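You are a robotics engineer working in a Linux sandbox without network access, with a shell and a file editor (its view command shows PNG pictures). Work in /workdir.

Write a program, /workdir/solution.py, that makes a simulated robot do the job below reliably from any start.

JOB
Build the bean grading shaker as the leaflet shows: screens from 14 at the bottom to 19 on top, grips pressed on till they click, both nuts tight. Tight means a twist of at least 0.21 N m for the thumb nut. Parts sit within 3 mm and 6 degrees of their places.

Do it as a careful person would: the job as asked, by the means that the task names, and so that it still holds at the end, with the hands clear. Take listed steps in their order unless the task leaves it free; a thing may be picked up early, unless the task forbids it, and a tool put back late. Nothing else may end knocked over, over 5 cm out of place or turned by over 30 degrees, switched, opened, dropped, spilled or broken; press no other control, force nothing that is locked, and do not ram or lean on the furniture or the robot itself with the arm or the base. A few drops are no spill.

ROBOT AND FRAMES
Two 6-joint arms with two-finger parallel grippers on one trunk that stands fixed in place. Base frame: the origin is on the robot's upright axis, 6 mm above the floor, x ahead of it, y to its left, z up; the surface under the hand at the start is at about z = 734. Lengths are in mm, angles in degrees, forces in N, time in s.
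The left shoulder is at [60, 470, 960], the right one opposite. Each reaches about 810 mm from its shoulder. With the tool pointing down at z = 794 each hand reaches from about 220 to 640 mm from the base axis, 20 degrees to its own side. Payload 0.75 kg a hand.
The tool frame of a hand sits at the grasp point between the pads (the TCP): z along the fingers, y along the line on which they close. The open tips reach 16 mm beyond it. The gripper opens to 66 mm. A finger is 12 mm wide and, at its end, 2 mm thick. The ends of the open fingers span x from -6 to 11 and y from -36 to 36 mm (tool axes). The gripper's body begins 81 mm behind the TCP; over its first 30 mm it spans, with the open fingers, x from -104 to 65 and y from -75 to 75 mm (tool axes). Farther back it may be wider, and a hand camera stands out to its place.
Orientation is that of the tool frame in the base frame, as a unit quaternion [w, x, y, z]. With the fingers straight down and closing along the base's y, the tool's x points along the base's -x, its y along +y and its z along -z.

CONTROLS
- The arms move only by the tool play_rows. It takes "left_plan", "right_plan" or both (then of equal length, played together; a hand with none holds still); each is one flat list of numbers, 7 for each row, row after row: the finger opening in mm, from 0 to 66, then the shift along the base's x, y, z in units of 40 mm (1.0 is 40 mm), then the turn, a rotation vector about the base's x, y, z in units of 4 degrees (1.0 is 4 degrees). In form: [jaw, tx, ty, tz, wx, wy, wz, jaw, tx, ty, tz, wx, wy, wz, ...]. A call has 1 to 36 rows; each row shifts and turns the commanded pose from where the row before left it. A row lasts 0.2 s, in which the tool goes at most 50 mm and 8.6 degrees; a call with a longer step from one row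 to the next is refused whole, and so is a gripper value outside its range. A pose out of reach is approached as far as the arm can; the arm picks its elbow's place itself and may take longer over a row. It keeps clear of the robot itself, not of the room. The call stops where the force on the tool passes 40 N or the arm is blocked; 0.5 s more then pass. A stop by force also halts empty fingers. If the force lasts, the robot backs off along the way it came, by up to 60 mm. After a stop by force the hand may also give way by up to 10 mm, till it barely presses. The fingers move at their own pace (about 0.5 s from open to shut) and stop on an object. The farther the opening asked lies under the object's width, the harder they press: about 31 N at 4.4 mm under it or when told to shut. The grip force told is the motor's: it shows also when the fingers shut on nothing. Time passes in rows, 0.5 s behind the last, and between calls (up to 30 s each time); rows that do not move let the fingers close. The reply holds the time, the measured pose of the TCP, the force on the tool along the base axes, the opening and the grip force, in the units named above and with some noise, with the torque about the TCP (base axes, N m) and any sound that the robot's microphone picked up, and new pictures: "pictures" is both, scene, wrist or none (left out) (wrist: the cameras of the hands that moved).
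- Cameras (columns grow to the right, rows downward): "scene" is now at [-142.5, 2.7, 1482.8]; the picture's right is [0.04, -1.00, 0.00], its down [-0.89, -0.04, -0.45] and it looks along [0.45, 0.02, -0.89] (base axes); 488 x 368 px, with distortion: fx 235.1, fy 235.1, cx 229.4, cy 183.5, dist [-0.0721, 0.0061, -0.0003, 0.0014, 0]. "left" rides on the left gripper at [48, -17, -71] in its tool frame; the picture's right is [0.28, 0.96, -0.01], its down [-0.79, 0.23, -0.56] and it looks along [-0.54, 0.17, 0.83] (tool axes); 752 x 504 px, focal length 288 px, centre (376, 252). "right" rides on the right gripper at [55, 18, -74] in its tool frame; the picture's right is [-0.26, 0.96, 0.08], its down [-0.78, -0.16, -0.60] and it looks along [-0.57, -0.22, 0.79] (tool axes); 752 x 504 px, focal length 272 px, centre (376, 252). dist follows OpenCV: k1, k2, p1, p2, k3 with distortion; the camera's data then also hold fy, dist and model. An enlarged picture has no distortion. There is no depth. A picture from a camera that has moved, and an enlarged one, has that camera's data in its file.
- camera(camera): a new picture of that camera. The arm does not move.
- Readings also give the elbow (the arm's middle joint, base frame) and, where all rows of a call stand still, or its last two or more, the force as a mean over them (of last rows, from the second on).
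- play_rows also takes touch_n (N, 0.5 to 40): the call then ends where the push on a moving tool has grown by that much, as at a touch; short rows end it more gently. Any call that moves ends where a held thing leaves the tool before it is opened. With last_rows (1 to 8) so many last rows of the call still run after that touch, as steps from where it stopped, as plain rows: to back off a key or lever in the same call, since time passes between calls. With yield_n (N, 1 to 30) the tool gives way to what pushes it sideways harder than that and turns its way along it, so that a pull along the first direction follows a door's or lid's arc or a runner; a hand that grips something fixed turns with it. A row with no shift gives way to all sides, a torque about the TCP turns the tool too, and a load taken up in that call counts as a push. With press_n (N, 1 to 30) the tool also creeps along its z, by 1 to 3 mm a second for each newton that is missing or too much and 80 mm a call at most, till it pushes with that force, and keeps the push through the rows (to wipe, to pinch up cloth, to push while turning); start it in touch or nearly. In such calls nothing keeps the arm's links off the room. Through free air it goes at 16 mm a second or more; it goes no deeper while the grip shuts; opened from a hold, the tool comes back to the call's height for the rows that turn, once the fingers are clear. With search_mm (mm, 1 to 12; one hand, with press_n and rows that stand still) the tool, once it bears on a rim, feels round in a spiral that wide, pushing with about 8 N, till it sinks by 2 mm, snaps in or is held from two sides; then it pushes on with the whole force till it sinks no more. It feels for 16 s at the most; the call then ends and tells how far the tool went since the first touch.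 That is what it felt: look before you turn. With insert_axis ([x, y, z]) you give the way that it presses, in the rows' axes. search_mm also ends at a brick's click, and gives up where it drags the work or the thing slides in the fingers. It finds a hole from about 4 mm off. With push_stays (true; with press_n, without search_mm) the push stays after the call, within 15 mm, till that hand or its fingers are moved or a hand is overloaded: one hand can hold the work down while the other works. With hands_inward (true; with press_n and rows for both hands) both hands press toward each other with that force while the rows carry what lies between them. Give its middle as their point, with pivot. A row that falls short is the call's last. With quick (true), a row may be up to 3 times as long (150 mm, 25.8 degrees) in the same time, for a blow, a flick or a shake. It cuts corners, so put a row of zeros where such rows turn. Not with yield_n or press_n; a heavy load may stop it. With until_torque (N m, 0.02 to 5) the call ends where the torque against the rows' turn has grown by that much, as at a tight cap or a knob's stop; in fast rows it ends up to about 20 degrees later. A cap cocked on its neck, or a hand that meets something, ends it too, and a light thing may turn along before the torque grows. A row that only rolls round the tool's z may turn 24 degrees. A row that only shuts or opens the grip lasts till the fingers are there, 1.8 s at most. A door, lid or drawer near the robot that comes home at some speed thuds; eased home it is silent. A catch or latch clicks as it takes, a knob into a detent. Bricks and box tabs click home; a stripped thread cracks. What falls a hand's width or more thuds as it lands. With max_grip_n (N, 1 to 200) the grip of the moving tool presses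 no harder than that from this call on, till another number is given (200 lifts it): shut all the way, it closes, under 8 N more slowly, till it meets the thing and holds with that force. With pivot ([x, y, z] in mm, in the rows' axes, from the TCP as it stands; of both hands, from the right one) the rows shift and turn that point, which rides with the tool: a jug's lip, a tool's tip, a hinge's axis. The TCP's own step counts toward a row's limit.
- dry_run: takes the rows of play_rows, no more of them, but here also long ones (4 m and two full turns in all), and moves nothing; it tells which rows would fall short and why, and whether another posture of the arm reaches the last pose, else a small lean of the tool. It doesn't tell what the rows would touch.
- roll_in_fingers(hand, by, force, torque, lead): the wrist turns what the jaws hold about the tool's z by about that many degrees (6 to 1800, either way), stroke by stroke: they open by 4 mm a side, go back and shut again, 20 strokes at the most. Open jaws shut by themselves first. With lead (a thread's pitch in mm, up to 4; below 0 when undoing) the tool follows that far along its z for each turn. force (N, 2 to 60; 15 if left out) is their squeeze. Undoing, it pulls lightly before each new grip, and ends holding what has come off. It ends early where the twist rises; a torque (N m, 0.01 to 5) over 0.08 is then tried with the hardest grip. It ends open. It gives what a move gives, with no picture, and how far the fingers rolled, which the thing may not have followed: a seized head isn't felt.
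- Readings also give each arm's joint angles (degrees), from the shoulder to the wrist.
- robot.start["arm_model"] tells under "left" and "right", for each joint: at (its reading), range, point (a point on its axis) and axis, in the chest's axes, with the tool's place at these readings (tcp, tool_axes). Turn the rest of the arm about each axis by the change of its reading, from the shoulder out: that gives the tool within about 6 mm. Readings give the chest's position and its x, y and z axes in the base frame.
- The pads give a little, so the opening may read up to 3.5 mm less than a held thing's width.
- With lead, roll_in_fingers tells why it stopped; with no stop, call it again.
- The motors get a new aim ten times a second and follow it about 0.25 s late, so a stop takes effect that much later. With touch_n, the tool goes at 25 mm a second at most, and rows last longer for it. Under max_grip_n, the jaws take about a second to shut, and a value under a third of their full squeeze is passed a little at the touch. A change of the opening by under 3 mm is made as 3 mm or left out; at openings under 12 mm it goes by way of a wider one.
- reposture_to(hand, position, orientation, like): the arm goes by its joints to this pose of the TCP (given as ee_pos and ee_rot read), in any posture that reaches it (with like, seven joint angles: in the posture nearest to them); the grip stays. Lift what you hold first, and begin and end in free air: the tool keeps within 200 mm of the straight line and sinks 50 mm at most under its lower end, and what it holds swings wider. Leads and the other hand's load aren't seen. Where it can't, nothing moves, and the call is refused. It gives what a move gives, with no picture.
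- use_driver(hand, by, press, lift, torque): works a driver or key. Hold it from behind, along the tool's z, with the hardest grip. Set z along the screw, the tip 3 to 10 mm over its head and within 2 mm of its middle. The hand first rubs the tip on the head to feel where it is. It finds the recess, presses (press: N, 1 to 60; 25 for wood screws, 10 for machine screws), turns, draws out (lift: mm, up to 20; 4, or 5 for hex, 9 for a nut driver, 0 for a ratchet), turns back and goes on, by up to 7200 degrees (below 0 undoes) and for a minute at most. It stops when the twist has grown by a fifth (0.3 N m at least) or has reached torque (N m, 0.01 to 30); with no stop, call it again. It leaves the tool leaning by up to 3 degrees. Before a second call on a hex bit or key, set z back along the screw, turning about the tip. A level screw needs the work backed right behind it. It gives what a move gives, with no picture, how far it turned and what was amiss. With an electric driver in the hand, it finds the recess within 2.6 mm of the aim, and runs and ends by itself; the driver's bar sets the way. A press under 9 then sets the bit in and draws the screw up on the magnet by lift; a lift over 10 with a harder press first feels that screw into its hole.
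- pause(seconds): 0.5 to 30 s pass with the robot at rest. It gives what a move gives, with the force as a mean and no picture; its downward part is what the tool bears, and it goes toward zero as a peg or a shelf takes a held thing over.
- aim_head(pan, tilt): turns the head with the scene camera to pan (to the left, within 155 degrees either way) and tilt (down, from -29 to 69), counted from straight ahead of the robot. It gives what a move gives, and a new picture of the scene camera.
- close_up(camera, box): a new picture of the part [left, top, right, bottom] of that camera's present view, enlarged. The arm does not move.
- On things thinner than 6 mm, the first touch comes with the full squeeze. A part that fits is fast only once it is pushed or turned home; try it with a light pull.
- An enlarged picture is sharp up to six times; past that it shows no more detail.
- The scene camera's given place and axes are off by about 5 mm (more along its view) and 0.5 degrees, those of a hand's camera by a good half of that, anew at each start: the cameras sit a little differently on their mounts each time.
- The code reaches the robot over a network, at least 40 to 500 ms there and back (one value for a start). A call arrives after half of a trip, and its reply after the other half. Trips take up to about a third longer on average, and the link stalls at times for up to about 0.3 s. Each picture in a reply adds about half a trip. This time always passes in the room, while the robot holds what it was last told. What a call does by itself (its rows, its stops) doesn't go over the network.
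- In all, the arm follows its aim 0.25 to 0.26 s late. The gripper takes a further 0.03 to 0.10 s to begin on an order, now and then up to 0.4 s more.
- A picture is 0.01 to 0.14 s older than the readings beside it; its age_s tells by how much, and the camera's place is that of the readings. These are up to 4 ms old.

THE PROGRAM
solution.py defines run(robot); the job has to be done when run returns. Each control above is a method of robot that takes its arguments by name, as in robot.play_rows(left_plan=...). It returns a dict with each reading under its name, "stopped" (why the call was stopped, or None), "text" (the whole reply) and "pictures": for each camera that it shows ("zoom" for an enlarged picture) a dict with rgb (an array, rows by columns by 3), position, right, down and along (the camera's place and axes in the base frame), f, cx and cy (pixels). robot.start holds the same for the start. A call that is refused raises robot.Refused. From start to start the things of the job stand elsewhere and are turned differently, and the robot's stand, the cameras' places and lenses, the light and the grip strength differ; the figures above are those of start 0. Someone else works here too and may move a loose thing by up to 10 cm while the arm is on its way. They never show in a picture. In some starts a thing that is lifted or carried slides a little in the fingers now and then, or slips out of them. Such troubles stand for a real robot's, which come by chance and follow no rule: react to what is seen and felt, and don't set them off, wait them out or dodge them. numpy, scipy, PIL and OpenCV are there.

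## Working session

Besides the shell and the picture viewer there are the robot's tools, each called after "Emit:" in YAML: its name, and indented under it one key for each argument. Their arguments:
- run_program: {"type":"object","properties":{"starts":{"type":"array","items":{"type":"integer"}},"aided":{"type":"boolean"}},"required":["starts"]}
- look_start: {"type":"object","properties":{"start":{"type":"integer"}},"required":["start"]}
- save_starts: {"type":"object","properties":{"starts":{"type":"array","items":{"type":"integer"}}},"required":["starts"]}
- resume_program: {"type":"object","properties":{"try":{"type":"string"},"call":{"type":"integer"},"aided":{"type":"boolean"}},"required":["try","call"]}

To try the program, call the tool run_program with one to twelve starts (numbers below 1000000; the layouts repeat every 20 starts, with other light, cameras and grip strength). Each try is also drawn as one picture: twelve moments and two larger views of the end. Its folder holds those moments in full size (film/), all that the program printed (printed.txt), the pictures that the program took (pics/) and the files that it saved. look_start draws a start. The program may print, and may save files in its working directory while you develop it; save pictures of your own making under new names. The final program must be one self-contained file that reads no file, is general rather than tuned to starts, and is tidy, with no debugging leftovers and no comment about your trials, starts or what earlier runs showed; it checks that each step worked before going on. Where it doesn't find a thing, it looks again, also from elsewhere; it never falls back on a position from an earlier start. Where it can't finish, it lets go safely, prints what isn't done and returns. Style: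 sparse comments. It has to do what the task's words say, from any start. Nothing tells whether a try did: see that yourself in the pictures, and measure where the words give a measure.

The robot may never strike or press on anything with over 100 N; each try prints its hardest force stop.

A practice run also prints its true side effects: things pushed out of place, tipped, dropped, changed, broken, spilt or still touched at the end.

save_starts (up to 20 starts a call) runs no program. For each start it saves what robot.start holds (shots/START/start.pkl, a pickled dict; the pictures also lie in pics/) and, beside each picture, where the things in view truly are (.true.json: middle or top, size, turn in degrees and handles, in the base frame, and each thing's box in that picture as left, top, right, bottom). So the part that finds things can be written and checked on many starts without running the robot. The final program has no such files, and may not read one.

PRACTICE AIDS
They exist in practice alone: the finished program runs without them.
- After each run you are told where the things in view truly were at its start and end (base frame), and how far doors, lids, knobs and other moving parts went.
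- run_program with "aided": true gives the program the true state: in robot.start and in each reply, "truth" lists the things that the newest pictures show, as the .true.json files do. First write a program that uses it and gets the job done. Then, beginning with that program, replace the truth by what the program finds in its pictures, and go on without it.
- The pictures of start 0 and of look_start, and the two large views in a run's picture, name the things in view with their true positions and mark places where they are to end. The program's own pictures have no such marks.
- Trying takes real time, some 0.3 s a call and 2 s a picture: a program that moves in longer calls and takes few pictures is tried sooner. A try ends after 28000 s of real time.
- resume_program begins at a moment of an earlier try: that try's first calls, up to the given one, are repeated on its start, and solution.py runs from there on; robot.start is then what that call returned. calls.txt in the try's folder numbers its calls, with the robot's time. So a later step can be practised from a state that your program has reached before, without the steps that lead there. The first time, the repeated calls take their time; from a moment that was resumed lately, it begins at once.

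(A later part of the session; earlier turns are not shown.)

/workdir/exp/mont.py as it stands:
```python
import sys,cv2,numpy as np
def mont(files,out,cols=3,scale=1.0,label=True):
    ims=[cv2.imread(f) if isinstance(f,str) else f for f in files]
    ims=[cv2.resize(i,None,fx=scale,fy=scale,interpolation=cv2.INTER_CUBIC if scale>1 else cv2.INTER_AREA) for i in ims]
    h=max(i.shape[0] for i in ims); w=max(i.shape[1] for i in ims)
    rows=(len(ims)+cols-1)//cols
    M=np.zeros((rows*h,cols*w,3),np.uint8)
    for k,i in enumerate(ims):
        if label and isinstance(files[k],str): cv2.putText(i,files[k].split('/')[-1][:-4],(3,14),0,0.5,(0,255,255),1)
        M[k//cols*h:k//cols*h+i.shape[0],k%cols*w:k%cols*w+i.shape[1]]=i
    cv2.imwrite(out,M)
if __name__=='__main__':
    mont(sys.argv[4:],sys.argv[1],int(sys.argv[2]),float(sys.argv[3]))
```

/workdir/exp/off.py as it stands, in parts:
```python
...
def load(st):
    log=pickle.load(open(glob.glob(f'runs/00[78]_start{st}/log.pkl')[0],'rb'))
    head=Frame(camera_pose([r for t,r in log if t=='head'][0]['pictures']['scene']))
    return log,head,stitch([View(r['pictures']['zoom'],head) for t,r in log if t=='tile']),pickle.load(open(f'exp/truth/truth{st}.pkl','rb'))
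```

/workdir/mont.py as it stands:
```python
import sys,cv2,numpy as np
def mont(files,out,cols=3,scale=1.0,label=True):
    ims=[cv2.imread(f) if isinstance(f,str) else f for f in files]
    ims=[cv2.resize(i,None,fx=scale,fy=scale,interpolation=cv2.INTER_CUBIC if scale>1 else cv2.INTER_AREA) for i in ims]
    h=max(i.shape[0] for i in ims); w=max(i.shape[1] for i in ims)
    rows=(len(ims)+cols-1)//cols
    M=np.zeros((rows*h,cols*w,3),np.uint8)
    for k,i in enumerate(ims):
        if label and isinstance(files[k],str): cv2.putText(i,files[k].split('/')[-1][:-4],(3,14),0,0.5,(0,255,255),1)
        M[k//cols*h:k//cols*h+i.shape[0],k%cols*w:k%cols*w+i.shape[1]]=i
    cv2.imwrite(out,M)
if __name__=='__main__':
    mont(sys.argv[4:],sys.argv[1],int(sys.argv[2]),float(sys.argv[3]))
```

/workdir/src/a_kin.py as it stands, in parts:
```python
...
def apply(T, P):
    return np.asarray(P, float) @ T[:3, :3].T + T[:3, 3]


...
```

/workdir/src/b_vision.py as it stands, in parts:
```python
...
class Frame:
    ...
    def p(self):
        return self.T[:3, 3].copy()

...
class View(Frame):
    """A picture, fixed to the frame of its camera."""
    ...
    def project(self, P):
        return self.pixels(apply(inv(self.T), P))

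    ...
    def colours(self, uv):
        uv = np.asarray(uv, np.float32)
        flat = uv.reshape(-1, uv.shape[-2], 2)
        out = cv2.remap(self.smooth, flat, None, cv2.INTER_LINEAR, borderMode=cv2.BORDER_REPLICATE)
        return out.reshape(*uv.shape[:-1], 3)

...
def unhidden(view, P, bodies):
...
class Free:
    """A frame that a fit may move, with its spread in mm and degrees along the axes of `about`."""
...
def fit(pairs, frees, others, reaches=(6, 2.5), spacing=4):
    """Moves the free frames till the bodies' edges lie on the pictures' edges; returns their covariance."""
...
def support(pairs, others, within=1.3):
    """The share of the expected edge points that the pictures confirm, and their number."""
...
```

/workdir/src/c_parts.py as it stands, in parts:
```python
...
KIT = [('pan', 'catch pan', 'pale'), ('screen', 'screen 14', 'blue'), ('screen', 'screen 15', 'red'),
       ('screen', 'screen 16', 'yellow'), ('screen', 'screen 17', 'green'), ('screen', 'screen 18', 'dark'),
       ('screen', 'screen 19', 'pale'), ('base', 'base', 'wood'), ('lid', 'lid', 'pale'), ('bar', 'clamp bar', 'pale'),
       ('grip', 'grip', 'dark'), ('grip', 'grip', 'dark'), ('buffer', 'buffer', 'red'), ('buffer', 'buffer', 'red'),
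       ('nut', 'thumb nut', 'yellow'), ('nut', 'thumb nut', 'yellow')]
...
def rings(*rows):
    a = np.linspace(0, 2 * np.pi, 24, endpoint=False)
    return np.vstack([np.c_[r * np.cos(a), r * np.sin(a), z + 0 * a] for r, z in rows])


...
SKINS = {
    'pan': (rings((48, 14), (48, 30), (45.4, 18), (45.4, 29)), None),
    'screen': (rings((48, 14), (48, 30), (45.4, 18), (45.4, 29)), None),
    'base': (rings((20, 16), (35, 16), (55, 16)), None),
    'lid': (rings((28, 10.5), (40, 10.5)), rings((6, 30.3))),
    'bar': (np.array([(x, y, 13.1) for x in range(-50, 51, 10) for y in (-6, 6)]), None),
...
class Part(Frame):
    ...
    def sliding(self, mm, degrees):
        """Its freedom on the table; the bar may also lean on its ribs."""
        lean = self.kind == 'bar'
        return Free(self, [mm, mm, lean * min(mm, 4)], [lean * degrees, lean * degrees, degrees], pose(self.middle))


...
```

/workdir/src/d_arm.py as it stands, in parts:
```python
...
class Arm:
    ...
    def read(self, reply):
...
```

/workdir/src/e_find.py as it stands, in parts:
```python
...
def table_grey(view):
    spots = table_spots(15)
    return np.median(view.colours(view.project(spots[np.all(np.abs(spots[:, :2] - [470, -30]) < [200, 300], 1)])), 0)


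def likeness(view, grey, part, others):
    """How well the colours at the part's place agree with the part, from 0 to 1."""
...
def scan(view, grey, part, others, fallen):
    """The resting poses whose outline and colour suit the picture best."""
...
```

```bash
cd /workdir && cat src/e_find.py src/f_cell.py exp/off.py exp/t7.py exp/dev.py
```

```text
# ---------------------------------------------------------------- finding the parts

def stitch(views, f=950.):
    """One picture from several enlargements by the same camera."""
    low = np.min([-v.centre / v.f for v in views], 0) * f
    size = (np.max([(v.size - v.centre) / v.f for v in views], 0) * f - low).astype(int)
    total = np.zeros((size[1], size[0], 4), np.float32)
    for v in views:
        ramps = [np.minimum(np.arange(n) + .1, n - .9 - np.arange(n)).clip(0, 40) for n in v.size[::-1]]
        weight = np.outer(*ramps)[..., None] ** 2
        M = np.c_[np.eye(2) * f / v.f, -v.centre * f / v.f - low]
        total += cv2.warpAffine(np.dstack([v.rgb * weight, weight]).astype(np.float32), M, tuple(size.tolist()),
                                borderMode=cv2.BORDER_REPLICATE)
    rgb = (total[..., :3] / total[..., 3:] + .5).astype(np.uint8)
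    return View({'rgb': rgb, 'f': f, 'cx': .5 - low[0], 'cy': .5 - low[1]}, views[0].parent)


HUES = {'red': (-30, 23, .36), 'yellow': (27, 70, .38), 'green': (90, 175, .21), 'blue': (190, 255, .27),
        'wood': (-5, 42, .14)}


def coloured(rgb, grey, colour):
    """Which pixels have the named colour, judged against the grey of the table."""
    hsv = cv2.cvtColor((rgb / grey).astype(np.float32).reshape(1, -1, 3), cv2.COLOR_RGB2HSV)
    hue, saturation, value = hsv.reshape(rgb.shape).T
    if colour == 'dark':
        return ((value < .58) & (saturation < .45)).T
    if colour == 'pale':
        return ((value > .45) & (saturation < .3)).T
    low, high, least = HUES[colour]
    return (((hue - low) % 360 < high - low) & (saturation > least)).T


def table_spots(step):
    return np.array(list(product(np.arange(200, 780, step), np.arange(-600, 540, step), [TABLE])))


def table_grey(view):
    spots = table_spots(15)
    return np.median(view.colours(view.project(spots[np.all(np.abs(spots[:, :2] - [470, -30]) < [200, 300], 1)])), 0)


def likeness(view, grey, part, others):
    """How well the colours at the part's place agree with the part, from 0 to 1."""
    def sample(points):
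        P = apply(part.T, points * part.scale)
        P = P[unhidden(view, P, [part, *others])]
        return view.colours(view.project(P)) if len(P) > 3 else None

    skin, mark = SKINS[part.kind]
    skin = sample(skin)
    if skin is None:
        return 0.0
    share = coloured(skin, grey, part.colour).mean()
    mark = None if mark is None or part.T[2, 2] < .7 else sample(mark)
    if mark is not None:
        share *= np.interp(np.median(mark.max(1)) / np.percentile(skin.max(1), 70), [.6, .85], [1, 0])
    floor = sample(rings((24, 9.5), (30, 9.5), (36, 9.5))) if part.kind in ('screen', 'pan') else None
    if floor is not None:
        low, high = np.percentile(floor.mean(1), [20, 80])
        share *= (low < .7 * high) == (part.kind == 'screen')
    return share


def scan(view, grey, part, others, fallen):
    """The resting poses whose outline and colour suit the picture best."""
    spots = table_spots(4 if part.radius > 20 else 2.5)
    skin = SKINS[part.kind][0][::5] if part.radius > 20 else rings((6, 14))[::4]
    uv = view.project(spots[:, None] + skin * part.scale).round().astype(int).clip(0, view.size - 1)
    hits = coloured(view.smooth, grey, part.colour)[uv[..., 1], uv[..., 0]]
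    spots = spots[hits.mean(1) > .45]
    for other in others:
        if other.radius > 20:
            d = np.abs(apply(inv(other.T), spots)[:, :2])
            d[:, 0] = (d[:, 0] - other.points[:, 0].max() + other.radius).clip(0)
            spots = spots[norm(d, axis=1) > other.radius + .7 * part.radius]
    found, cells = [], (spots[:, :2] // 160) @ [100, 1]
    for cell in np.unique(cells):
        here = spots[cells == cell]
        middle = here.mean(0)
        for rest in part.rests(fallen):
            part.T = shifted(rest, middle)
            P, _, normal = outline(view, part, [], {'base': 20, 'bar': 12}.get(part.kind, 3 + part.radius / 8))
            if len(P) > 10:
                score = view.nearness(view.project(P + (here - middle)[:, None]), normal, 3).mean(1)
                found += [(score[i], shifted(rest, here[i])) for i in peaks(score, here, 3)]
    found.sort(key=lambda item: -item[0])
    ends = np.array([apply(T, [(0, 0, 0), (0, 0, part.height)]).ravel() for _, T in found])
    return [found[i][1] for i in peaks(np.array([score for score, _ in found]), ends, 10)]


def peaks(score, places, count):
    score, out = score.copy(), []
    while len(out) < count and np.any(score > 0):
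        out.append(np.argmax(score))
        score[norm(places - places[out[-1]], axis=1) < 14] = 0
    return out


def find(view, part, others, fallen=False):
    """Puts the part where the picture shows it; returns how sure that is, from 0 to 1."""
    grey, best = table_grey(view), (0.0, part.T)
    for T in scan(view, grey, part, others, fallen):
        part.T = T
        if likeness(view, grey, part, others) < .25:
            continue
        fit([(view, part)], [part.sliding(4, 6)], others, (5, 2.5), 3)
        T = part.T
        if part.radius > 20:
            fit([(view, part)], [Free(part, 25, 0)], others, (4, 2.5), 3)
        share, count = support([(view, part)], others)
        best = max(best, (share * min(1, count / 25) * min(1, likeness(view, grey, part, others) / .85), T),
                   key=lambda item: item[0])
    part.T = best[1]
    return best[0]


def clutter(view, parts):
    """Points on all else that stands on the table, each thing as tall as the picture lets it be."""
    def morph(mask, how, size):
        return cv2.morphologyEx(mask.astype(np.uint8), how, cv2.getStructuringElement(cv2.MORPH_ELLIPSE, (size, size)))

    def fill(mask, uv, value):
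        cv2.fillConvexPoly(mask, cv2.convexHull(np.int32(uv)), value)

    plain = coloured(view.smooth, table_grey(view), 'pale')
    edges = view.edge_map.min(0) < 1
    _, labels, stats, _ = cv2.connectedComponentsWithStats(morph(plain & ~edges, cv2.MORPH_ERODE, 7))
    table, known = np.zeros((2, *plain.shape), np.uint8)
    top = np.argwhere(labels == 1 + np.argmax(stats[1:, 4]))[:, ::-1]
    fill(table, np.vstack([top, top * [0, 1]]), 1)
    for part in parts:
        for shape in part.shapes[:1] if part.kind == 'bar' else part.shapes:
            fill(known, view.project(apply(part.T, shape.cloud(5) * ([1.3, 3.5, 1] if part.kind == 'bar' else 1))), 1)
    unknown = morph(known, cv2.MORPH_DILATE, 11) == 0
    busy = morph(morph(edges & unknown, cv2.MORPH_CLOSE, 31) & unknown, cv2.MORPH_OPEN, 7)
    spots = table_spots(8)
    heights = np.arange(0, 290, 6)
    uv = view.project(spots[:, None] + heights[:, None] * Z).round().astype(int).clip(0, view.size - 1)
    filled = np.cumprod(busy[uv[..., 1], uv[..., 0]], 1) * morph(table, cv2.MORPH_ERODE, 9)[uv[:, :1, 1], uv[:, :1, 0]]
    shell = (filled > np.roll(filled, -1, 1)) | ((filled > 0) & (heights % 24 == 12))
    return (spots[:, None] + heights[:, None] * Z)[shell]


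# ---------------------------------------------------------------- looking

class Cell:
    """The robot, and the table as far as it has been seen."""

    def __init__(self, robot):
        self.robot = robot
        self.arms = [Arm(robot, side) for side in SHOULDER]
        self.links = [link for arm in self.arms for link in arm.links]
        self.parts, self.scale, self.clutter = [], 1.0, np.zeros((0, 3))
        self.head = self.whole = self.base = self.grey = None

    def aim_head(self, pan, tilt):
        self.whole = self.robot.aim_head(pan=pan, tilt=tilt)['pictures']['scene']
        self.head = Frame(camera_pose(self.whole))

    def enlarge(self, point, span, arm=None):
        """An enlarged picture, `span` mm high at the point, from the head or from a hand."""
        camera, whole = (arm.camera, self.robot.start['pictures'][arm.side]) if arm else (self.head, self.whole)
        C = apply(inv(camera.T), point)
        x = C[:2] / max(C[2], 1)
        k1, k2 = whole.get('dist', (0, 0))[:2]
        size = np.array(whole['rgb'].shape[1::-1])
        half = size / 2 * np.clip(span * whole['f'] / max(C[2], 1) / size[1], 1 / 6, .9)
        c = x * (1 + k1 * (x @ x) + k2 * (x @ x) ** 2) * whole['f'] + [whole['cx'], whole['cy']]
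        c = c.clip(half, size - half)
        reply = self.robot.close_up(camera=arm.side if arm else 'scene', box=[int(v) for v in (*c - half, *c + half)])
        return View(reply['pictures']['zoom'], camera, self.links)

    def hand_view(self, arm):
        return View(self.robot.camera(camera=arm.side)['pictures'][arm.side], arm.camera, self.links)

    def overview(self):
        return stitch([self.enlarge(apply(self.head.T, [x, y, 1000]), 400) for y in (-130, 190) for x in (-470, 10, 490)])

    def rescale(self, k, views=()):
        foot = np.r_[self.head.p[:2], TABLE]
        for frame in [self.head, *self.parts, *views]:
            frame.T = shifted(frame.T, (k - 1) * (frame.p - foot))
        self.scale *= k
        for part in self.parts:
            part.resize(self.scale)

    def recognise(self, view):
        """Adds the parts of the kit that the picture shows; returns the names of those still missing."""
        missing = []
        for row in dict.fromkeys(KIT):
            if row[0] == 'base' and self.base is None and len(self.parts) > 2:
                height = self.head.p[2] - TABLE
                fit([(view, p) for p in self.parts], [Free(self.head, [0, 0, 30], 0, pose(self.head.p))]
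                    + [p.sliding(30, 0) for p in self.parts], self.parts, (4, 3, 2.5))
                self.rescale(height / (self.head.p[2] - TABLE))
            for _ in range(KIT.count(row) - sum(p.name == row[1] for p in self.parts)):
                part = Part(*row, self.scale, np.eye(4))
                if find(view, part, self.parts) > part.sure:
                    self.parts.append(part)
                    self.base = part if part.kind == 'base' else self.base
                else:
                    missing.append(part.name)
        return missing

    def register(self, arm, view, mm, degrees):
        """Finds where a hand camera truly was for a frozen view and learns the arm's errors from it."""
        pairs = [(view, p) for p in self.parts]
        first, best = view.T, (0.0,)
        for seed in range(3):
            view.T = first
            search(pairs, Free(view, mm, degrees, arm.tool.T @ pose([0, 0, -150])), self.parts, 5000, seed=seed)
            covariance = fit(pairs, [Free(view, 5, 1)], self.parts)
            best = max(best, (support(pairs, self.parts)[0], view.T, covariance), key=lambda item: item[0])
            if best[0] > .7:
                break
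        if best[0] < .55:
            return False
        view.T = best[1]
        arm.sightings.append((arm.q, view, best[2]))
        arm.calibrate()
        return True

    def adjust(self, overview):
        """Fits the parts and all views together, then takes the kit's size from the arms' travel."""
        views = [view for arm in self.arms for _, view, _ in arm.sightings]
        frees = [Free(self.head, [0, 0, 10], [.7, .7, 0], WORK)] + [Free(v, 5, 1) for v in views]
        fit(list(product([overview] + views, self.parts)), frees + [p.sliding(5, 5) for p in self.parts],
            self.parts, (4, 2.5, 2), 5)
        misfits = []
        for k in (.99, 1, 1.01):
            self.rescale(k, views)
            misfits.append(sum(arm.calibrate() for arm in self.arms))
            self.rescale(1 / k, views)
        a, b, _ = np.polyfit([-.01, 0, .01], misfits, 2)
        self.rescale(1 + np.clip(-b / (2 * max(a, 1)), -.04, .04), views)
        return [arm.calibrate() for arm in self.arms]
import glob,sys
for f in sorted(glob.glob('src/*.py'))+['exp/dev.py']: exec(compile(open(f).read(),f,'exec'))
from mont import mont
STS=[20,21,2,3,4,5,7,8,9,10,11,12,13,15,16,17,18,19]
def load(st):
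    log=pickle.load(open(glob.glob(f'runs/00[78]_start{st}/log.pkl')[0],'rb'))
    head=Frame(camera_pose([r for t,r in log if t=='head'][0]['pictures']['scene']))
    return log,head,stitch([View(r['pictures']['zoom'],head) for t,r in log if t=='tile']),pickle.load(open(f'exp/truth/truth{st}.pkl','rb'))
exec(open('exp/off.py').read())
class Fake:
    def __init__(s,log): s.start=log[0][1]; s.log=log
    def reposture_to(s,**k): return s.start
    def aim_head(s,**k): return [r for t,r in s.log if t=='head'][0]
_find=find
def find(v,p,o,*a):
    sc=_find(v,p,o,*a); out.append(f'{sc:.2f}'[-3:]); return sc
for st in [int(a) for a in sys.argv[1:]] or STS:
    log,head,v,truth=load(st); t0=time.time(); out=[]
    c=Cell(Fake(log)); c.aim_head(0,50); v.parent=c.head; miss=c.recognise(v); s0=c.scale; t1=time.time(); reg=[]
    for a in c.arms:
        for t,r in log:
            if t in('start','park','view') and a.side in r['pictures']:
                for b in c.arms: b.read(r)
                w=View(r['pictures'][a.side],a.camera,c.links).freeze(); n=len(a.sightings)
                c.register(a,w,*((9,3) if n==0 else (5,1.5))); reg.append(f'{support([(w,p) for p in c.parts],c.parts)[0]:.2f}'[-3:])
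    t2=time.time(); mf=c.adjust(v); t3=time.time()
    A=[];B=[]
    for p in c.parts:
        nm={'screen 14':'blue','screen 15':'red g','screen 16':'yellow','screen 17':'green','screen 18':'black','screen 19':'white'}.get(p.name,p.name)
        ts=[t for t in truth if nm in t['name'] and norm(p.middle[:2]-t['centre'][:2])<40]
        if ts and p.kind!='grip': A.append(p.middle); B.append(ts[0]['centre'])
    A,B=np.array(A),np.array(B); M=cv2.estimateAffinePartial2D(A[:,:2].copy(),B[:,:2].copy(),ransacReprojThreshold=5)[0]
    print(st,miss,' '.join(out),'|',' '.join(reg),f's {s0:.3f}->{c.scale:.3f} true/est {np.hypot(*M[0,:2]):.4f} res {abs(np.c_[A[:,:2],np.ones(len(A))]@M.T-B[:,:2]).max():.1f}',np.round(mf),f'{t1-t0:.0f} {t2-t1:.0f} {t3-t2:.0f}s',flush=True)
    C=clutter(v,c.parts); im=draw(v,c.parts,c.parts,1,5)
    for u,P in zip(v.project(np.c_[C[:,:2],0*C[:,0]+TABLE]),C): cv2.circle(im,tuple(int(x) for x in u),3,(0,int(255-min(255,(P[2]-TABLE)*3)),255),-1)
    cv2.imwrite(f'/tmp/det{st}.png',im[int(v.centre[1]-230):int(v.centre[1]+250)])
    pickle.dump((c.scale,[(p.kind,p.name,p.colour,p.T) for p in c.parts],[(dict(rgb=w.rgb,f=w.f,cx=w.centre[0]+.5,cy=w.centre[1]+.5),w.T) for w in [v]+[x[1] for a in c.arms for x in a.sightings]],C),open(f'/tmp/ba{st}.pkl','wb'))

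import pickle,time,traceback
np.set_printoptions(precision=2,suppress=True,linewidth=170)
def draw(view,bodies,others,k=2,spacing=4):
    im=cv2.resize(view.rgb[...,::-1],None,fx=k,fy=k,interpolation=cv2.INTER_CUBIC)
    for b in bodies:
        P,uv,n=outline(view,b,others,spacing)
        for u in uv: cv2.circle(im,tuple(int(v) for v in ((u+.5)*k-.5)*16),12,(255,0,255),-1,cv2.LINE_AA,4)
    return im
def zoom0(robot,cam,p,P,k):
    d=np.array(P,float)-p['position']; x=np.array([d@p['right'],d@p['down']])/(d@p['along'])
    if 'dist' in p: r2=x@x; x=x*(1+p['dist'][0]*r2+p['dist'][1]*r2*r2)
    c=x*p['f']+[p['cx'],p['cy']]; H,W=p['rgb'].shape[:2]; w,h=W/k/2,H/k/2
    c=np.clip(c,[w,h],[W-w,H-h])
    return robot.close_up(camera=cam,box=[int(c[0]-w),int(c[1]-h),int(c[0]+w),int(c[1]+h)])
def truth_parts(truth,s):
    out=[]
    for t in truth:
        kind=t['name'].split()[-1]
        if kind in('grip','ribs','leaflet'): continue
        out.append(Part(kind,pose([*t['centre'][:2],t['foot_top_z'][0]],rz(rad(t['yaw']))),s,t['name']))
    return out
def extra(r):
    return [l for l in r['text'].split('\n') if not l.startswith(('left_','right_','chest','head pan','time','left joints','right joints'))]
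def sight(a,parts,mm,dg,log=None):
    p=a.robot.camera(camera=a.side)['pictures'][a.side]
    cam=Frame(a.camera.T); v=View(p,cam); pairs=[(v,b) for b in parts if b is not a.held]
    fing=[Frame(inv(a.camera.T)@f.T,cam,f.shapes) for f in a.fingers+([a.held] if a.held else [])]
    f=Free(cam,mm,dg,a.tool.T@pose([0,0,-150]))
    if dg>.5: search(pairs,f,parts+fing,6000)
    f=Free(cam,5,1)
    C=fit(pairs,[f],parts+fing); sup=support(pairs,parts+fing)
    Tt=cam.T@inv(a.camera.local)
    print('sight',sup,'pred err',Tt[:3,3]-a.tool.p,deg(rotvec(Tt[:3,:3]@a.tool.T[:3,:3].T)),'sd',np.sqrt(np.diag(C))[:3])
    if sup[0]>.5: a.sightings.append((a.q,cam.T,C)); a.calibrate()
    return v
```

View /tmp/det3.png

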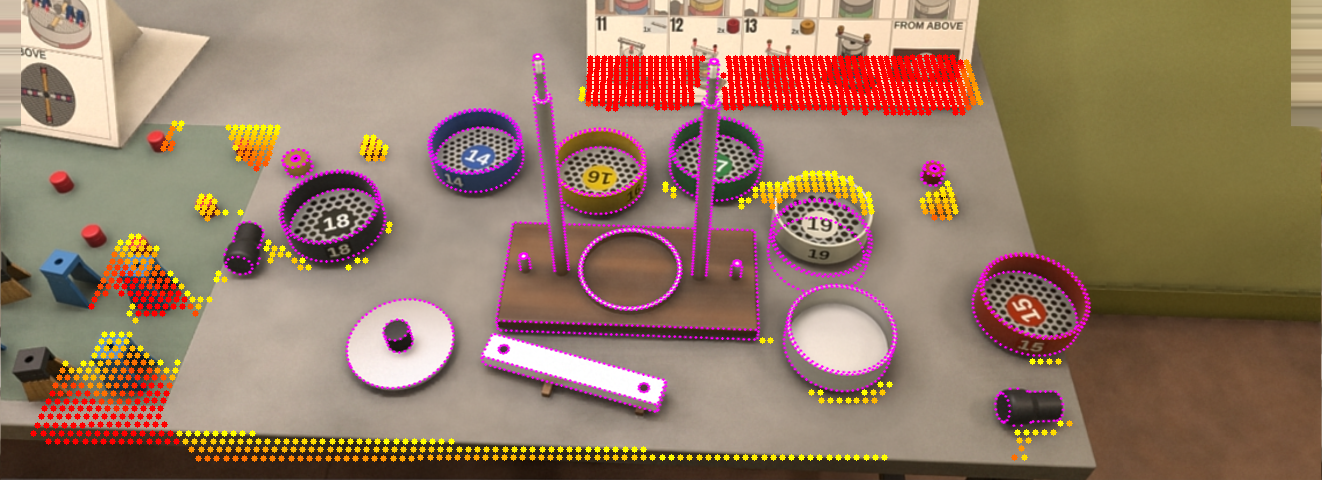

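```bash
cd /workdir && cat exp/e7.py; ls; ls runs; ls runs/015_start20; ls /tmp/*.pkl /tmp/det*.png; python3 -c "
import pickle
for t in pickle.load(open('exp/truth/truth20.pkl','rb')): print(t)"
```

```text
def setup(robot,s,side='right'):
    c=Cell(robot); a=c.arms[side=='right']; g=a.sign; c.scale=s
    c.parts=parts=truth_parts(robot.start['truth'],s); c.base=base=[p for p in parts if p.kind=='base'][0]
    for b in c.arms:
        b.follow(b.line(pose([330,b.aim[1,3]+b.sign*40,1090],DOWN))+[b.solve(pose([330,470*b.sign,1080],rz(rad(-65*b.sign))@DOWN))])
    c.aim_head(0,50)
    vs=[c.enlarge([450,-250,760],450),c.enlarge(base.middle,300)]
    pairs=[(v,b) for v in vs for b in parts]; f=Free(c.head,6,.5); search(pairs,f,parts); fit(pairs,[f],parts); print('head',support(pairs,parts))
    sight(a,parts,6,3); by=base.p[1]
    for i,(P,yaw,lean,roll) in enumerate([((340,by+230*g,1085),50,25,-45),((400,by+330*g,890),40,5,70),((520,by+300*g,900),70,30,40),((300,by+250*g,880),60,-5,-30)]):
        a.follow([a.solve(pose(P,rz(rad(-g*yaw))@ry(-rad(lean))@rz(rad(-g*roll))@DOWN))]); sight(a,parts,4,1.5)
    return c,a
N=[0]
def observe(c,a,focus,frees,tag):
    vs=[c.hand_view(a),c.enlarge(focus,70,a),c.enlarge(focus,130)]
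    pairs=[(v,b) for v in vs for b in c.parts]; ft=Free(a.tool,1.2,.3)
    C=fit(pairs,[ft]+frees,c.solids(),(10,5,2.5))
    print(tag,'obs',[np.r_[f.x[:3],deg(f.x[3:])] for f in [ft]+frees],[np.round(support([(v,f.frame) for v in vs],c.solids()),2) for f in frees])
    a.trim=a.tool.T@inv(a.modelled(a.q)); N[0]+=1
    ims=[draw(v,c.parts,c.solids(),1,6) for v in vs]; ims[2]=cv2.resize(ims[2],(660,504)); ims[1]=cv2.resize(ims[1],(752,504))
    cv2.imwrite(f'o{N[0]:02d}_{tag}.png',np.hstack(ims))
def st(a,tag,T=None):
    print(tag,'t',a.reply['time'],'miss',(a.tool.p-T[:3,3]) if T is not None else a.tool.p,deg(rotvec(a.tool.T[:3,:3]@T[:3,:3].T)) if T is not None else '','F',a.force,'M',a.moment,'w',a.width,a.reply[a.side+'_finger_force'],extra(a.reply))
def run(robot):
    s=1.032; c,a=setup(robot,s); base=c.base
    nut=min([p for p in c.parts if p.kind=='nut'],key=lambda p:p.p[1])
    G=pose(nut.p+Z*18.5,rz(rad(20))@DOWN)
    a.grip(45); a.follow([a.solve(shifted(G,Z*80))]); print(a.settle(shifted(G,Z*22),1.5))
    observe(c,a,nut.middle,[Free(nut,[3,3,0],0)],'prepick'); G=pose(nut.p+Z*18.5,G[:3,:3])
    print(a.settle(G,1)); st(a,'at',G); a.grip(0); st(a,'shut',G); nut.attach(a.tool); a.held=nut
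    a.follow(a.line(shifted(G,Z*80))); st(a,'lift')
    tip=apply(base.T,[ROD_X*s,0,ROD_TOP*s]); R=rz(rad(35))@DOWN
    a.follow([a.solve(pose(tip+[0,-150,70],R)),a.solve(pose(tip+Z*50,R))]); print(a.settle(pose(tip+Z*26,R),1.5))
    observe(c,a,nut.middle,[Free(nut,3,[4,4,0]),Free(base,[1,1,0],[0,0,.5])],'hover')
    def goal(h):
        tip=apply(base.T,[ROD_X*s,0,ROD_TOP*s+h]); n=nut.T; Rn=rot(np.cross(n[:3,2],Z))@n[:3,:3]
        return pose(tip,Rn)@inv(nut.local)
    T=goal(3); print(a.settle(T,.5,10)); st(a,'hover',T)
    observe(c,a,nut.middle,[Free(nut,1,[1,1,0]),Free(base,[1,1,0],[0,0,.5])],'hover2')
    T0=goal(0)
    for h in (-4,-9,-16,-23,-28,-32,-35):
        a.follow(a.line(shifted(T0,Z*h)),10,False); st(a,f'down{h}',T0)
        if a.tool.p[2]-T0[2,3]>h+4.5: break
    observe(c,a,nut.middle,[Free(nut,3,[4,4,0]),Free(base,[1,1,0],[1,1,.5])],'down')
    def around(az,lean,roll=0):
        R=rz(rad(az))@ry(-rad(lean))@DOWN; ax=apply(base.T,[ROD_X*s,0,0]); return pose([ax[0],ax[1],nut.middle[2]+1]-R[:,2]*9,R)
    for i in range(14):
        lean,az0,az1=(0,95,-25) if i<4 else (35,85,-15)
        if i:
            a.follow([a.solve(around(az,lean)) for az in np.linspace(az1,az0,8)]); n=a.settle(around(az0,lean),.8); a.grip(0); nut.attach(a.tool)
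        else: az0=35
        T0=a.tool.T; ax=apply(base.T,[ROD_X*s,0,0]); n0=nut.p
        path=[a.solve(pose(ax-Z*(1.5+t/360*2),rz(-rad(t)))@pose(-ax)@T0,-3) for t in np.arange(5,az0-az1+1,5)]
        for k in range(0,len(path),5):
            a.follow(path[k:k+5],30,False); print('   ',nut.p-n0,'F',a.force,'M',a.moment,a.width,extra(a.reply))
        a.grip(38); nut.attach(None)
        observe(c,a,nut.middle,[Free(nut,2,[2,2,0]),Free(base,[1,1,0],[0,0,.5])],'roll'); print('nut in base',apply(inv(base.T),nut.p)/s,'tilt',deg(np.arccos(nut.T[2,2])),'base',base.p)
exp
mont.py
pics
runs
shots
solution.py
src
start0
002_start0
003_start0
004_start0
004_start1
005_start0
005_start1
005_start13
006_start20
007_start10
007_start11
007_start2
007_start3
007_start4
007_start5
007_start6
007_start7
007_start8
007_start9
008_start12
008_start13
008_start14
008_start15
008_start16
008_start17
008_start18
008_start19
008_start20
008_start21
009_start20
010_start20
011_start20
012_start20
012_start21
013_start20
014_start20
015_start20
calls.txt
film
film.png
o01_prepick.png
o02_hover.png
o03_hover2.png
o04_down.png
o05_roll.png
o06_roll.png
o07_roll.png
o08_roll.png
o09_roll.png
o10_roll.png
o11_roll.png
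o12_roll.png
o13_roll.png
o14_roll.png
o15_roll.png
o16_roll.png
o17_roll.png
o18_roll.png
pics
printed.txt
solution.py
/tmp/ba10.pkl
/tmp/ba11.pkl
/tmp/ba12.pkl
/tmp/ba13.pkl
/tmp/ba15.pkl
/tmp/ba16.pkl
/tmp/ba17.pkl
/tmp/ba18.pkl
/tmp/ba19.pkl
/tmp/ba2.pkl
/tmp/ba20.pkl
/tmp/ba21.pkl
/tmp/ba3.pkl
/tmp/ba4.pkl
/tmp/ba5.pkl
/tmp/ba7.pkl
/tmp/ba8.pkl
/tmp/ba9.pkl
/tmp/det10.pkl
/tmp/det10.png
/tmp/det11.pkl
/tmp/det11.png
/tmp/det12.pkl
/tmp/det12.png
/tmp/det13.pkl
/tmp/det13.png
/tmp/det15.pkl
/tmp/det15.png
/tmp/det16.pkl
/tmp/det16.png
/tmp/det17.pkl
/tmp/det17.png
/tmp/det18.pkl
/tmp/det18.png
/tmp/det19.pkl
/tmp/det19.png
/tmp/det2.pkl
/tmp/det2.png
/tmp/det20.pkl
/tmp/det20.png
/tmp/det21.pkl
/tmp/det21.png
/tmp/det3.pkl
/tmp/det3.png
/tmp/det4.pkl
/tmp/det4.png
/tmp/det5.pkl
/tmp/det5.png
/tmp/det7.pkl
/tmp/det7.png
/tmp/det8.pkl
/tmp/det8.png
/tmp/det9.pkl
/tmp/det9.png
/tmp/err0.pkl
/tmp/err1.pkl
/tmp/geo0.pkl
/tmp/geo1.pkl
{'name': 'catch pan', 'centre': [294.0, -318.0, 752.0], 'size': [99.0, 99.0, 36.0], 'yaw': -164.0, 'tilt': 0, 'foot_top_z': [734.0, 770.0]}
{'name': 'blue grading screen', 'centre': [619.0, 103.0, 752.0], 'size': [99.0, 99.0, 36.0], 'yaw': -118.0, 'tilt': 0, 'foot_top_z': [734.0, 770.0]}
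{'name': 'red grading screen', 'centre': [392.0, -402.0, 752.0], 'size': [99.0, 99.0, 36.0], 'yaw': -101.0, 'tilt': 0, 'foot_top_z': [734.0, 770.0]}
{'name': 'yellow grading screen', 'centre': [597.0, -71.0, 752.0], 'size': [99.0, 99.0, 36.0], 'yaw': -127.0, 'tilt': 0, 'foot_top_z': [734.0, 770.0]}
{'name': 'green grading screen', 'centre': [574.0, -216.0, 752.0], 'size': [99.0, 99.0, 36.0], 'yaw': -89.0, 'tilt': 0, 'foot_top_z': [734.0, 770.0]}
{'name': 'black grading screen', 'centre': [487.0, 224.0, 752.0], 'size': [99.0, 99.0, 36.0], 'yaw': -119.0, 'tilt': 0, 'foot_top_z': [734.0, 770.0]}
{'name': 'white grading screen', 'centre': [543.0, -340.0, 752.0], 'size': [99.0, 99.0, 36.0], 'yaw': -98.0, 'tilt': 0, 'foot_top_z': [734.0, 770.0]}
{'name': 'shaker lid', 'centre': [402.0, 89.0, 750.0], 'size': [99.0, 99.0, 32.0], 'yaw': -110.0, 'tilt': 0, 'foot_top_z': [734.0, 766.0]}
{'name': 'clamp bar', 'centre': [362.0, -72.0, 749.0], 'size': [169.0, 26.0, 14.0], 'yaw': -104.0, 'tilt': 0, 'foot_top_z': [742.0, 756.0]}
{'name': 'rubber buffer', 'centre': [490.0, 97.0, 742.0], 'size': [22.0, 22.0, 16.0], 'yaw': -22.0, 'tilt': 0, 'foot_top_z': [734.0, 750.0]}
{'name': 'thumb nut', 'centre': [609.0, 256.0, 742.0], 'size': [28.0, 28.0, 16.0], 'yaw': -86.0, 'tilt': 0, 'foot_top_z': [734.0, 750.0]}
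{'name': 'shaker grip', 'centre': [392.0, 248.0, 749.0], 'size': [32.0, 32.0, 50.0], 'yaw': -11.0, 'tilt': 84, 'foot_top_z': [731.0, 767.0]}
{'name': 'thumb nut', 'centre': [556.0, -497.0, 742.0], 'size': [28.0, 28.0, 16.0], 'yaw': -180.0, 'tilt': 0, 'foot_top_z': [734.0, 750.0]}
{'name': 'shaker grip', 'centre': [409.0, -496.0, 749.0], 'size': [32.0, 32.0, 50.0], 'yaw': -127.0, 'tilt': 84, 'foot_top_z': [731.0, 767.0]}
{'name': 'shaker base', 'centre': [453.0, -108.0, 878.0], 'size': [248.0, 124.0, 289.0], 'yaw': -100.0, 'tilt': 0, 'foot_top_z': [734.0, 1022.0]}
{'name': 'wooden ribs', 'centre': [359.0, -69.0, 738.0], 'size': [92.0, 38.0, 8.0], 'yaw': -97.0, 'tilt': 0, 'foot_top_z': [734.0, 742.0]}
{'name': 'rubber buffer', 'centre': [604.0, -433.0, 742.0], 'size': [22.0, 22.0, 16.0], 'yaw': 111.0, 'tilt': 0, 'foot_top_z': [734.0, 750.0]}
{'name': 'sweeper brush', 'centre': [412.0, 391.0, 755.0], 'size': [39.0, 33.0, 42.0], 'yaw': -133.0, 'tilt': 0, 'foot_top_z': [734.0, 775.0]}
{'name': 'stirring paddle', 'centre': [439.0, 317.0, 759.0], 'size': [34.0, 28.0, 50.0], 'yaw': -63.0, 'tilt': 0, 'foot_top_z': [734.0, 784.0]}
```

```bash
cd /workdir && cat > exp/t9.py <<'EOF'
exec(open('exp/off.py').read())
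for st,name in [(5,'screen 17'),(8,'screen 17'),(12,'screen 17'),(13,'screen 16'),(3,'screen 19')]:
    s,ps,vs,C=pickle.load(open(f'/tmp/ba{st}.pkl','rb'))
    v=View(vs[0][0],Frame(vs[0][1])); parts=[Part(k,n,c,s,T) for k,n,c,T in ps]
    truth=pickle.load(open(f'exp/truth/truth{st}.pkl','rb'))
    nm={'screen 14':'blue','screen 15':'red g','screen 16':'yellow','screen 17':'green','screen 18':'black','screen 19':'white'}[name]
    t=[t for t in truth if nm in t['name']][0]
    row=[r for r in KIT if r[1]==name][0]; part=Part(*row,s,np.eye(4)); grey=table_grey(v)
    others=[p for p in parts if p.kind in('pan','screen') and p.name<name]
    print(st,name,t['centre'],grey)
    for T in scan(v,grey,part,others,False):
        part.T=T; l0=likeness(v,grey,part,others)
        fit([(v, part)], [part.sliding(4, 6)], others, (5, 2.5), 3); p=part.p
        fit([(v, part)], [Free(part, 25, 0)], others, (4, 2.5), 3)
        P=apply(part.T,SKINS['screen'][0]*s); P=P[unhidden(v,P,[part]+others)]; c=v.colours(v.project(P))
        hsv=cv2.cvtColor((c/grey).astype(np.float32)[None],cv2.COLOR_RGB2HSV)[0]
        P=apply(part.T,rings((24, 9.5), (30, 9.5), (36, 9.5))*s); P=P[unhidden(v,P,[part]+others)]; c=v.colours(v.project(P))
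        print('  ',T[:2,3],p[:2],part.p,f'{l0:.2f} {likeness(v,grey,part,others):.2f}',np.round(support([(v,part)],others),2),np.percentile(hsv[:,:2],[15,50,85],axis=0).T.ravel(),np.percentile(c.mean(1),[20,80]))
EOF
python3 exp/t9.py
```

```text
5 screen 17 [589.0, -99.0, 748.0] [131.31 135.8  124.1 ]
   [ 584. -104.] [ 584.28 -101.97] [ 584.85 -102.05  737.42] 0.75 0.77 [  0.8 264. ] [109.95 117.74 120.87   0.13   0.38   0.48] [ 73.25 117.92]
   [596. -96.] [595.3  -96.82] [601.37 -98.19 730.9 ] 0.52 0.50 [  0.47 258.  ] [115.99 120.7  171.08   0.03   0.25   0.47] [ 56.32 131.77]
8 screen 17 [616.0, -55.0, 752.0] [110.83  99.74  87.69]
   [608. -56.] [609.62 -57.25] [606.76 -57.12 740.93] 0.81 0.79 [  0.8 269. ] [121.67 131.35 135.23   0.13   0.45   0.56] [ 70.39 100.56]
   [620. -64.] [621.43 -63.65] [630.88 -63.63 728.97] 0.57 0.60 [  0.42 260.  ] [122.39 132.32 160.09   0.07   0.29   0.56] [52.47 93.21]
   [596. -64.] [596.14 -63.34] [602.34 -63.11 731.78] 0.40 0.40 [  0.38 267.  ] [ 88.51 132.27 168.12   0.02   0.13   0.49] [ 40.92 106.53]
12 screen 17 [649.0, -108.0, 758.0] [123.3  112.08  99.86]
   [ 652. -104.] [ 653.67 -103.22] [ 647.65 -102.67  743.78] 0.77 0.77 [  0.73 262.  ] [ 42.57 134.97 137.85   0.1    0.42   0.48] [ 64.62 115.76]
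   [664. -96.] [661.65 -97.1 ] [ 685.74 -101.86  712.76] 0.57 0.67 [  0.51 251.  ] [128.35 137.02 145.73   0.09   0.38   0.48] [ 57.4  114.47]
   [640. -92.] [640.45 -91.26] [646.26 -91.99 732.6 ] 0.36 0.36 [  0.36 261.  ] [118.41 139.3  189.56   0.03   0.09   0.4 ] [ 55.45 118.9 ]
13 screen 16 [640.0, 134.0, 763.0] [116.83 107.25  86.01]
   [648. 140.] [648.45 139.69] [647.46 139.51 738.96] 0.98 0.98 [  0.95 273.  ] [46.78 47.91 48.86  0.67  0.82  0.88] [ 61.53 110.79]
   [636. 132.] [639.35 133.12] [651.74 136.08 727.72] 0.57 0.74 [  0.47 270.  ] [45.95 47.56 49.23  0.16  0.66  0.84] [ 71.72 121.68]
   [636. 148.] [637.81 148.42] [654.19 151.24 723.59] 0.51 0.57 [  0.43 269.  ] [ 46.7   48.66 104.4    0.02   0.65   0.84] [ 78.47 124.64]
   [656. 128.] [654.95 128.53] [657.52 129.73 734.77] 0.57 0.62 [  0.43 272.  ] [46.64 48.57 61.42  0.02  0.61  0.86] [ 82.09 119.7 ]
   [632. 168.] [631.21 167.85] [631.44 167.93 736.23] 0.34 0.00 [  0.3 270. ] [ 47.22  66.71 193.95   0.01   0.07   0.8 ] [ 87.75 120.17]
   [644. 188.] [645.29 189.25] [660.21 192.06 724.2 ] 0.40 0.40 [  0.31 268.  ] [ 47.04  53.77 188.77   0.02   0.2    0.82] [ 82.22 122.34]
   [ 532. -492.] [ 533.09 -492.46] [ 527.94 -489.03  744.52] 0.00 0.00 [  0.24 258.  ] [23.03 47.81 49.87  0.41  0.43  0.79] [59.22 65.1 ]
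   [ 220. -600.] [ 220.28 -601.34] [ 226.3  -598.88  739.7 ] 0.00 0.00 [  0.02 109.  ] [47.21 47.56 56.27  0.16  0.44  0.45] [61.95 65.14]
   [632. 196.] [632.2  197.12] [627.72 196.08 743.34] 0.39 0.36 [  0.29 276.  ] [ 47.09  58.93 191.37   0.02   0.09   0.79] [ 77.04 117.52]
   [ 236. -600.] [ 235.64 -600.61] [ 235.01 -599.77  738.33] 0.00 0.00 [  0.03 116.  ] [46.78 47.79 54.33  0.24  0.44  0.46] [63.05 65.16]
3 screen 19 [493.0, -172.0, 766.0] [151.01 137.4  122.23]
   [ 504. -180.] [ 502.85 -180.25] [ 503.1  -180.32  737.7 ] 0.98 1.00 [  0.94 298.  ] [58.36 62.85 84.43  0.04  0.09  0.12] [ 93.74 151.41]
   [428.  12.] [427.98  13.2 ] [431.76  13.32 733.07] 0.00 0.00 [  0.8 317. ] [20.99 23.97 29.74  0.14  0.26  0.34] [ 94.06 108.53]
   [ 480. -176.] [ 479.02 -174.9 ] [ 484.25 -176.39  731.71] 0.90 0.96 [  0.5 301. ] [ 30.79 177.67 227.96   0.01   0.04   0.1 ] [ 95.47 167.91]
   [344. 220.] [343.14 219.7 ] [349.74 222.85 727.88] 0.00 0.00 [  0.42 323.  ] [222.76 227.05 248.76   0.03   0.07   0.1 ] [220.06 244.43]
   [ 492. -188.] [ 492.5 -188.5] [ 492.29 -188.93  738.34] 0.96 0.90 [  0.48 301.  ] [ 32.3   61.5  175.84   0.03   0.06   0.11] [ 84.72 164.69]
   [412.  12.] [412.92  12.29] [410.36  12.46 743.39] 0.00 0.00 [  0.47 323.  ] [22.04 23.35 25.41  0.18  0.27  0.31] [ 81.93 108.27]
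   [748. -20.] [748.36 -20.21] [749.58 -20.19 736.71] 0.00 0.00 [  0.52 255.  ] [ 26.02  50.12 119.82   0.02   0.03   0.16] [168.49 231.22]
   [ 744. -192.] [ 743.19 -193.15] [ 745.21 -194.07  735.95] 0.87 0.89 [  0.5 251. ] [26.84 39.87 66.95  0.03  0.05  0.21] [122.93 226.81]
   [444.  12.] [441.44  12.76] [443.73  13.22 734.83] 0.00 0.00 [  0.48 316.  ] [ 22.25  30.88 209.43   0.02   0.09   0.27] [ 92.41 102.05]
   [ 740. -212.] [ 739.32 -212.84] [ 756.   -217.45  723.12] 0.94 0.91 [  0.48 246.  ] [27.27 38.23 45.8   0.04  0.05  0.15] [ 70.39 227.22]
```

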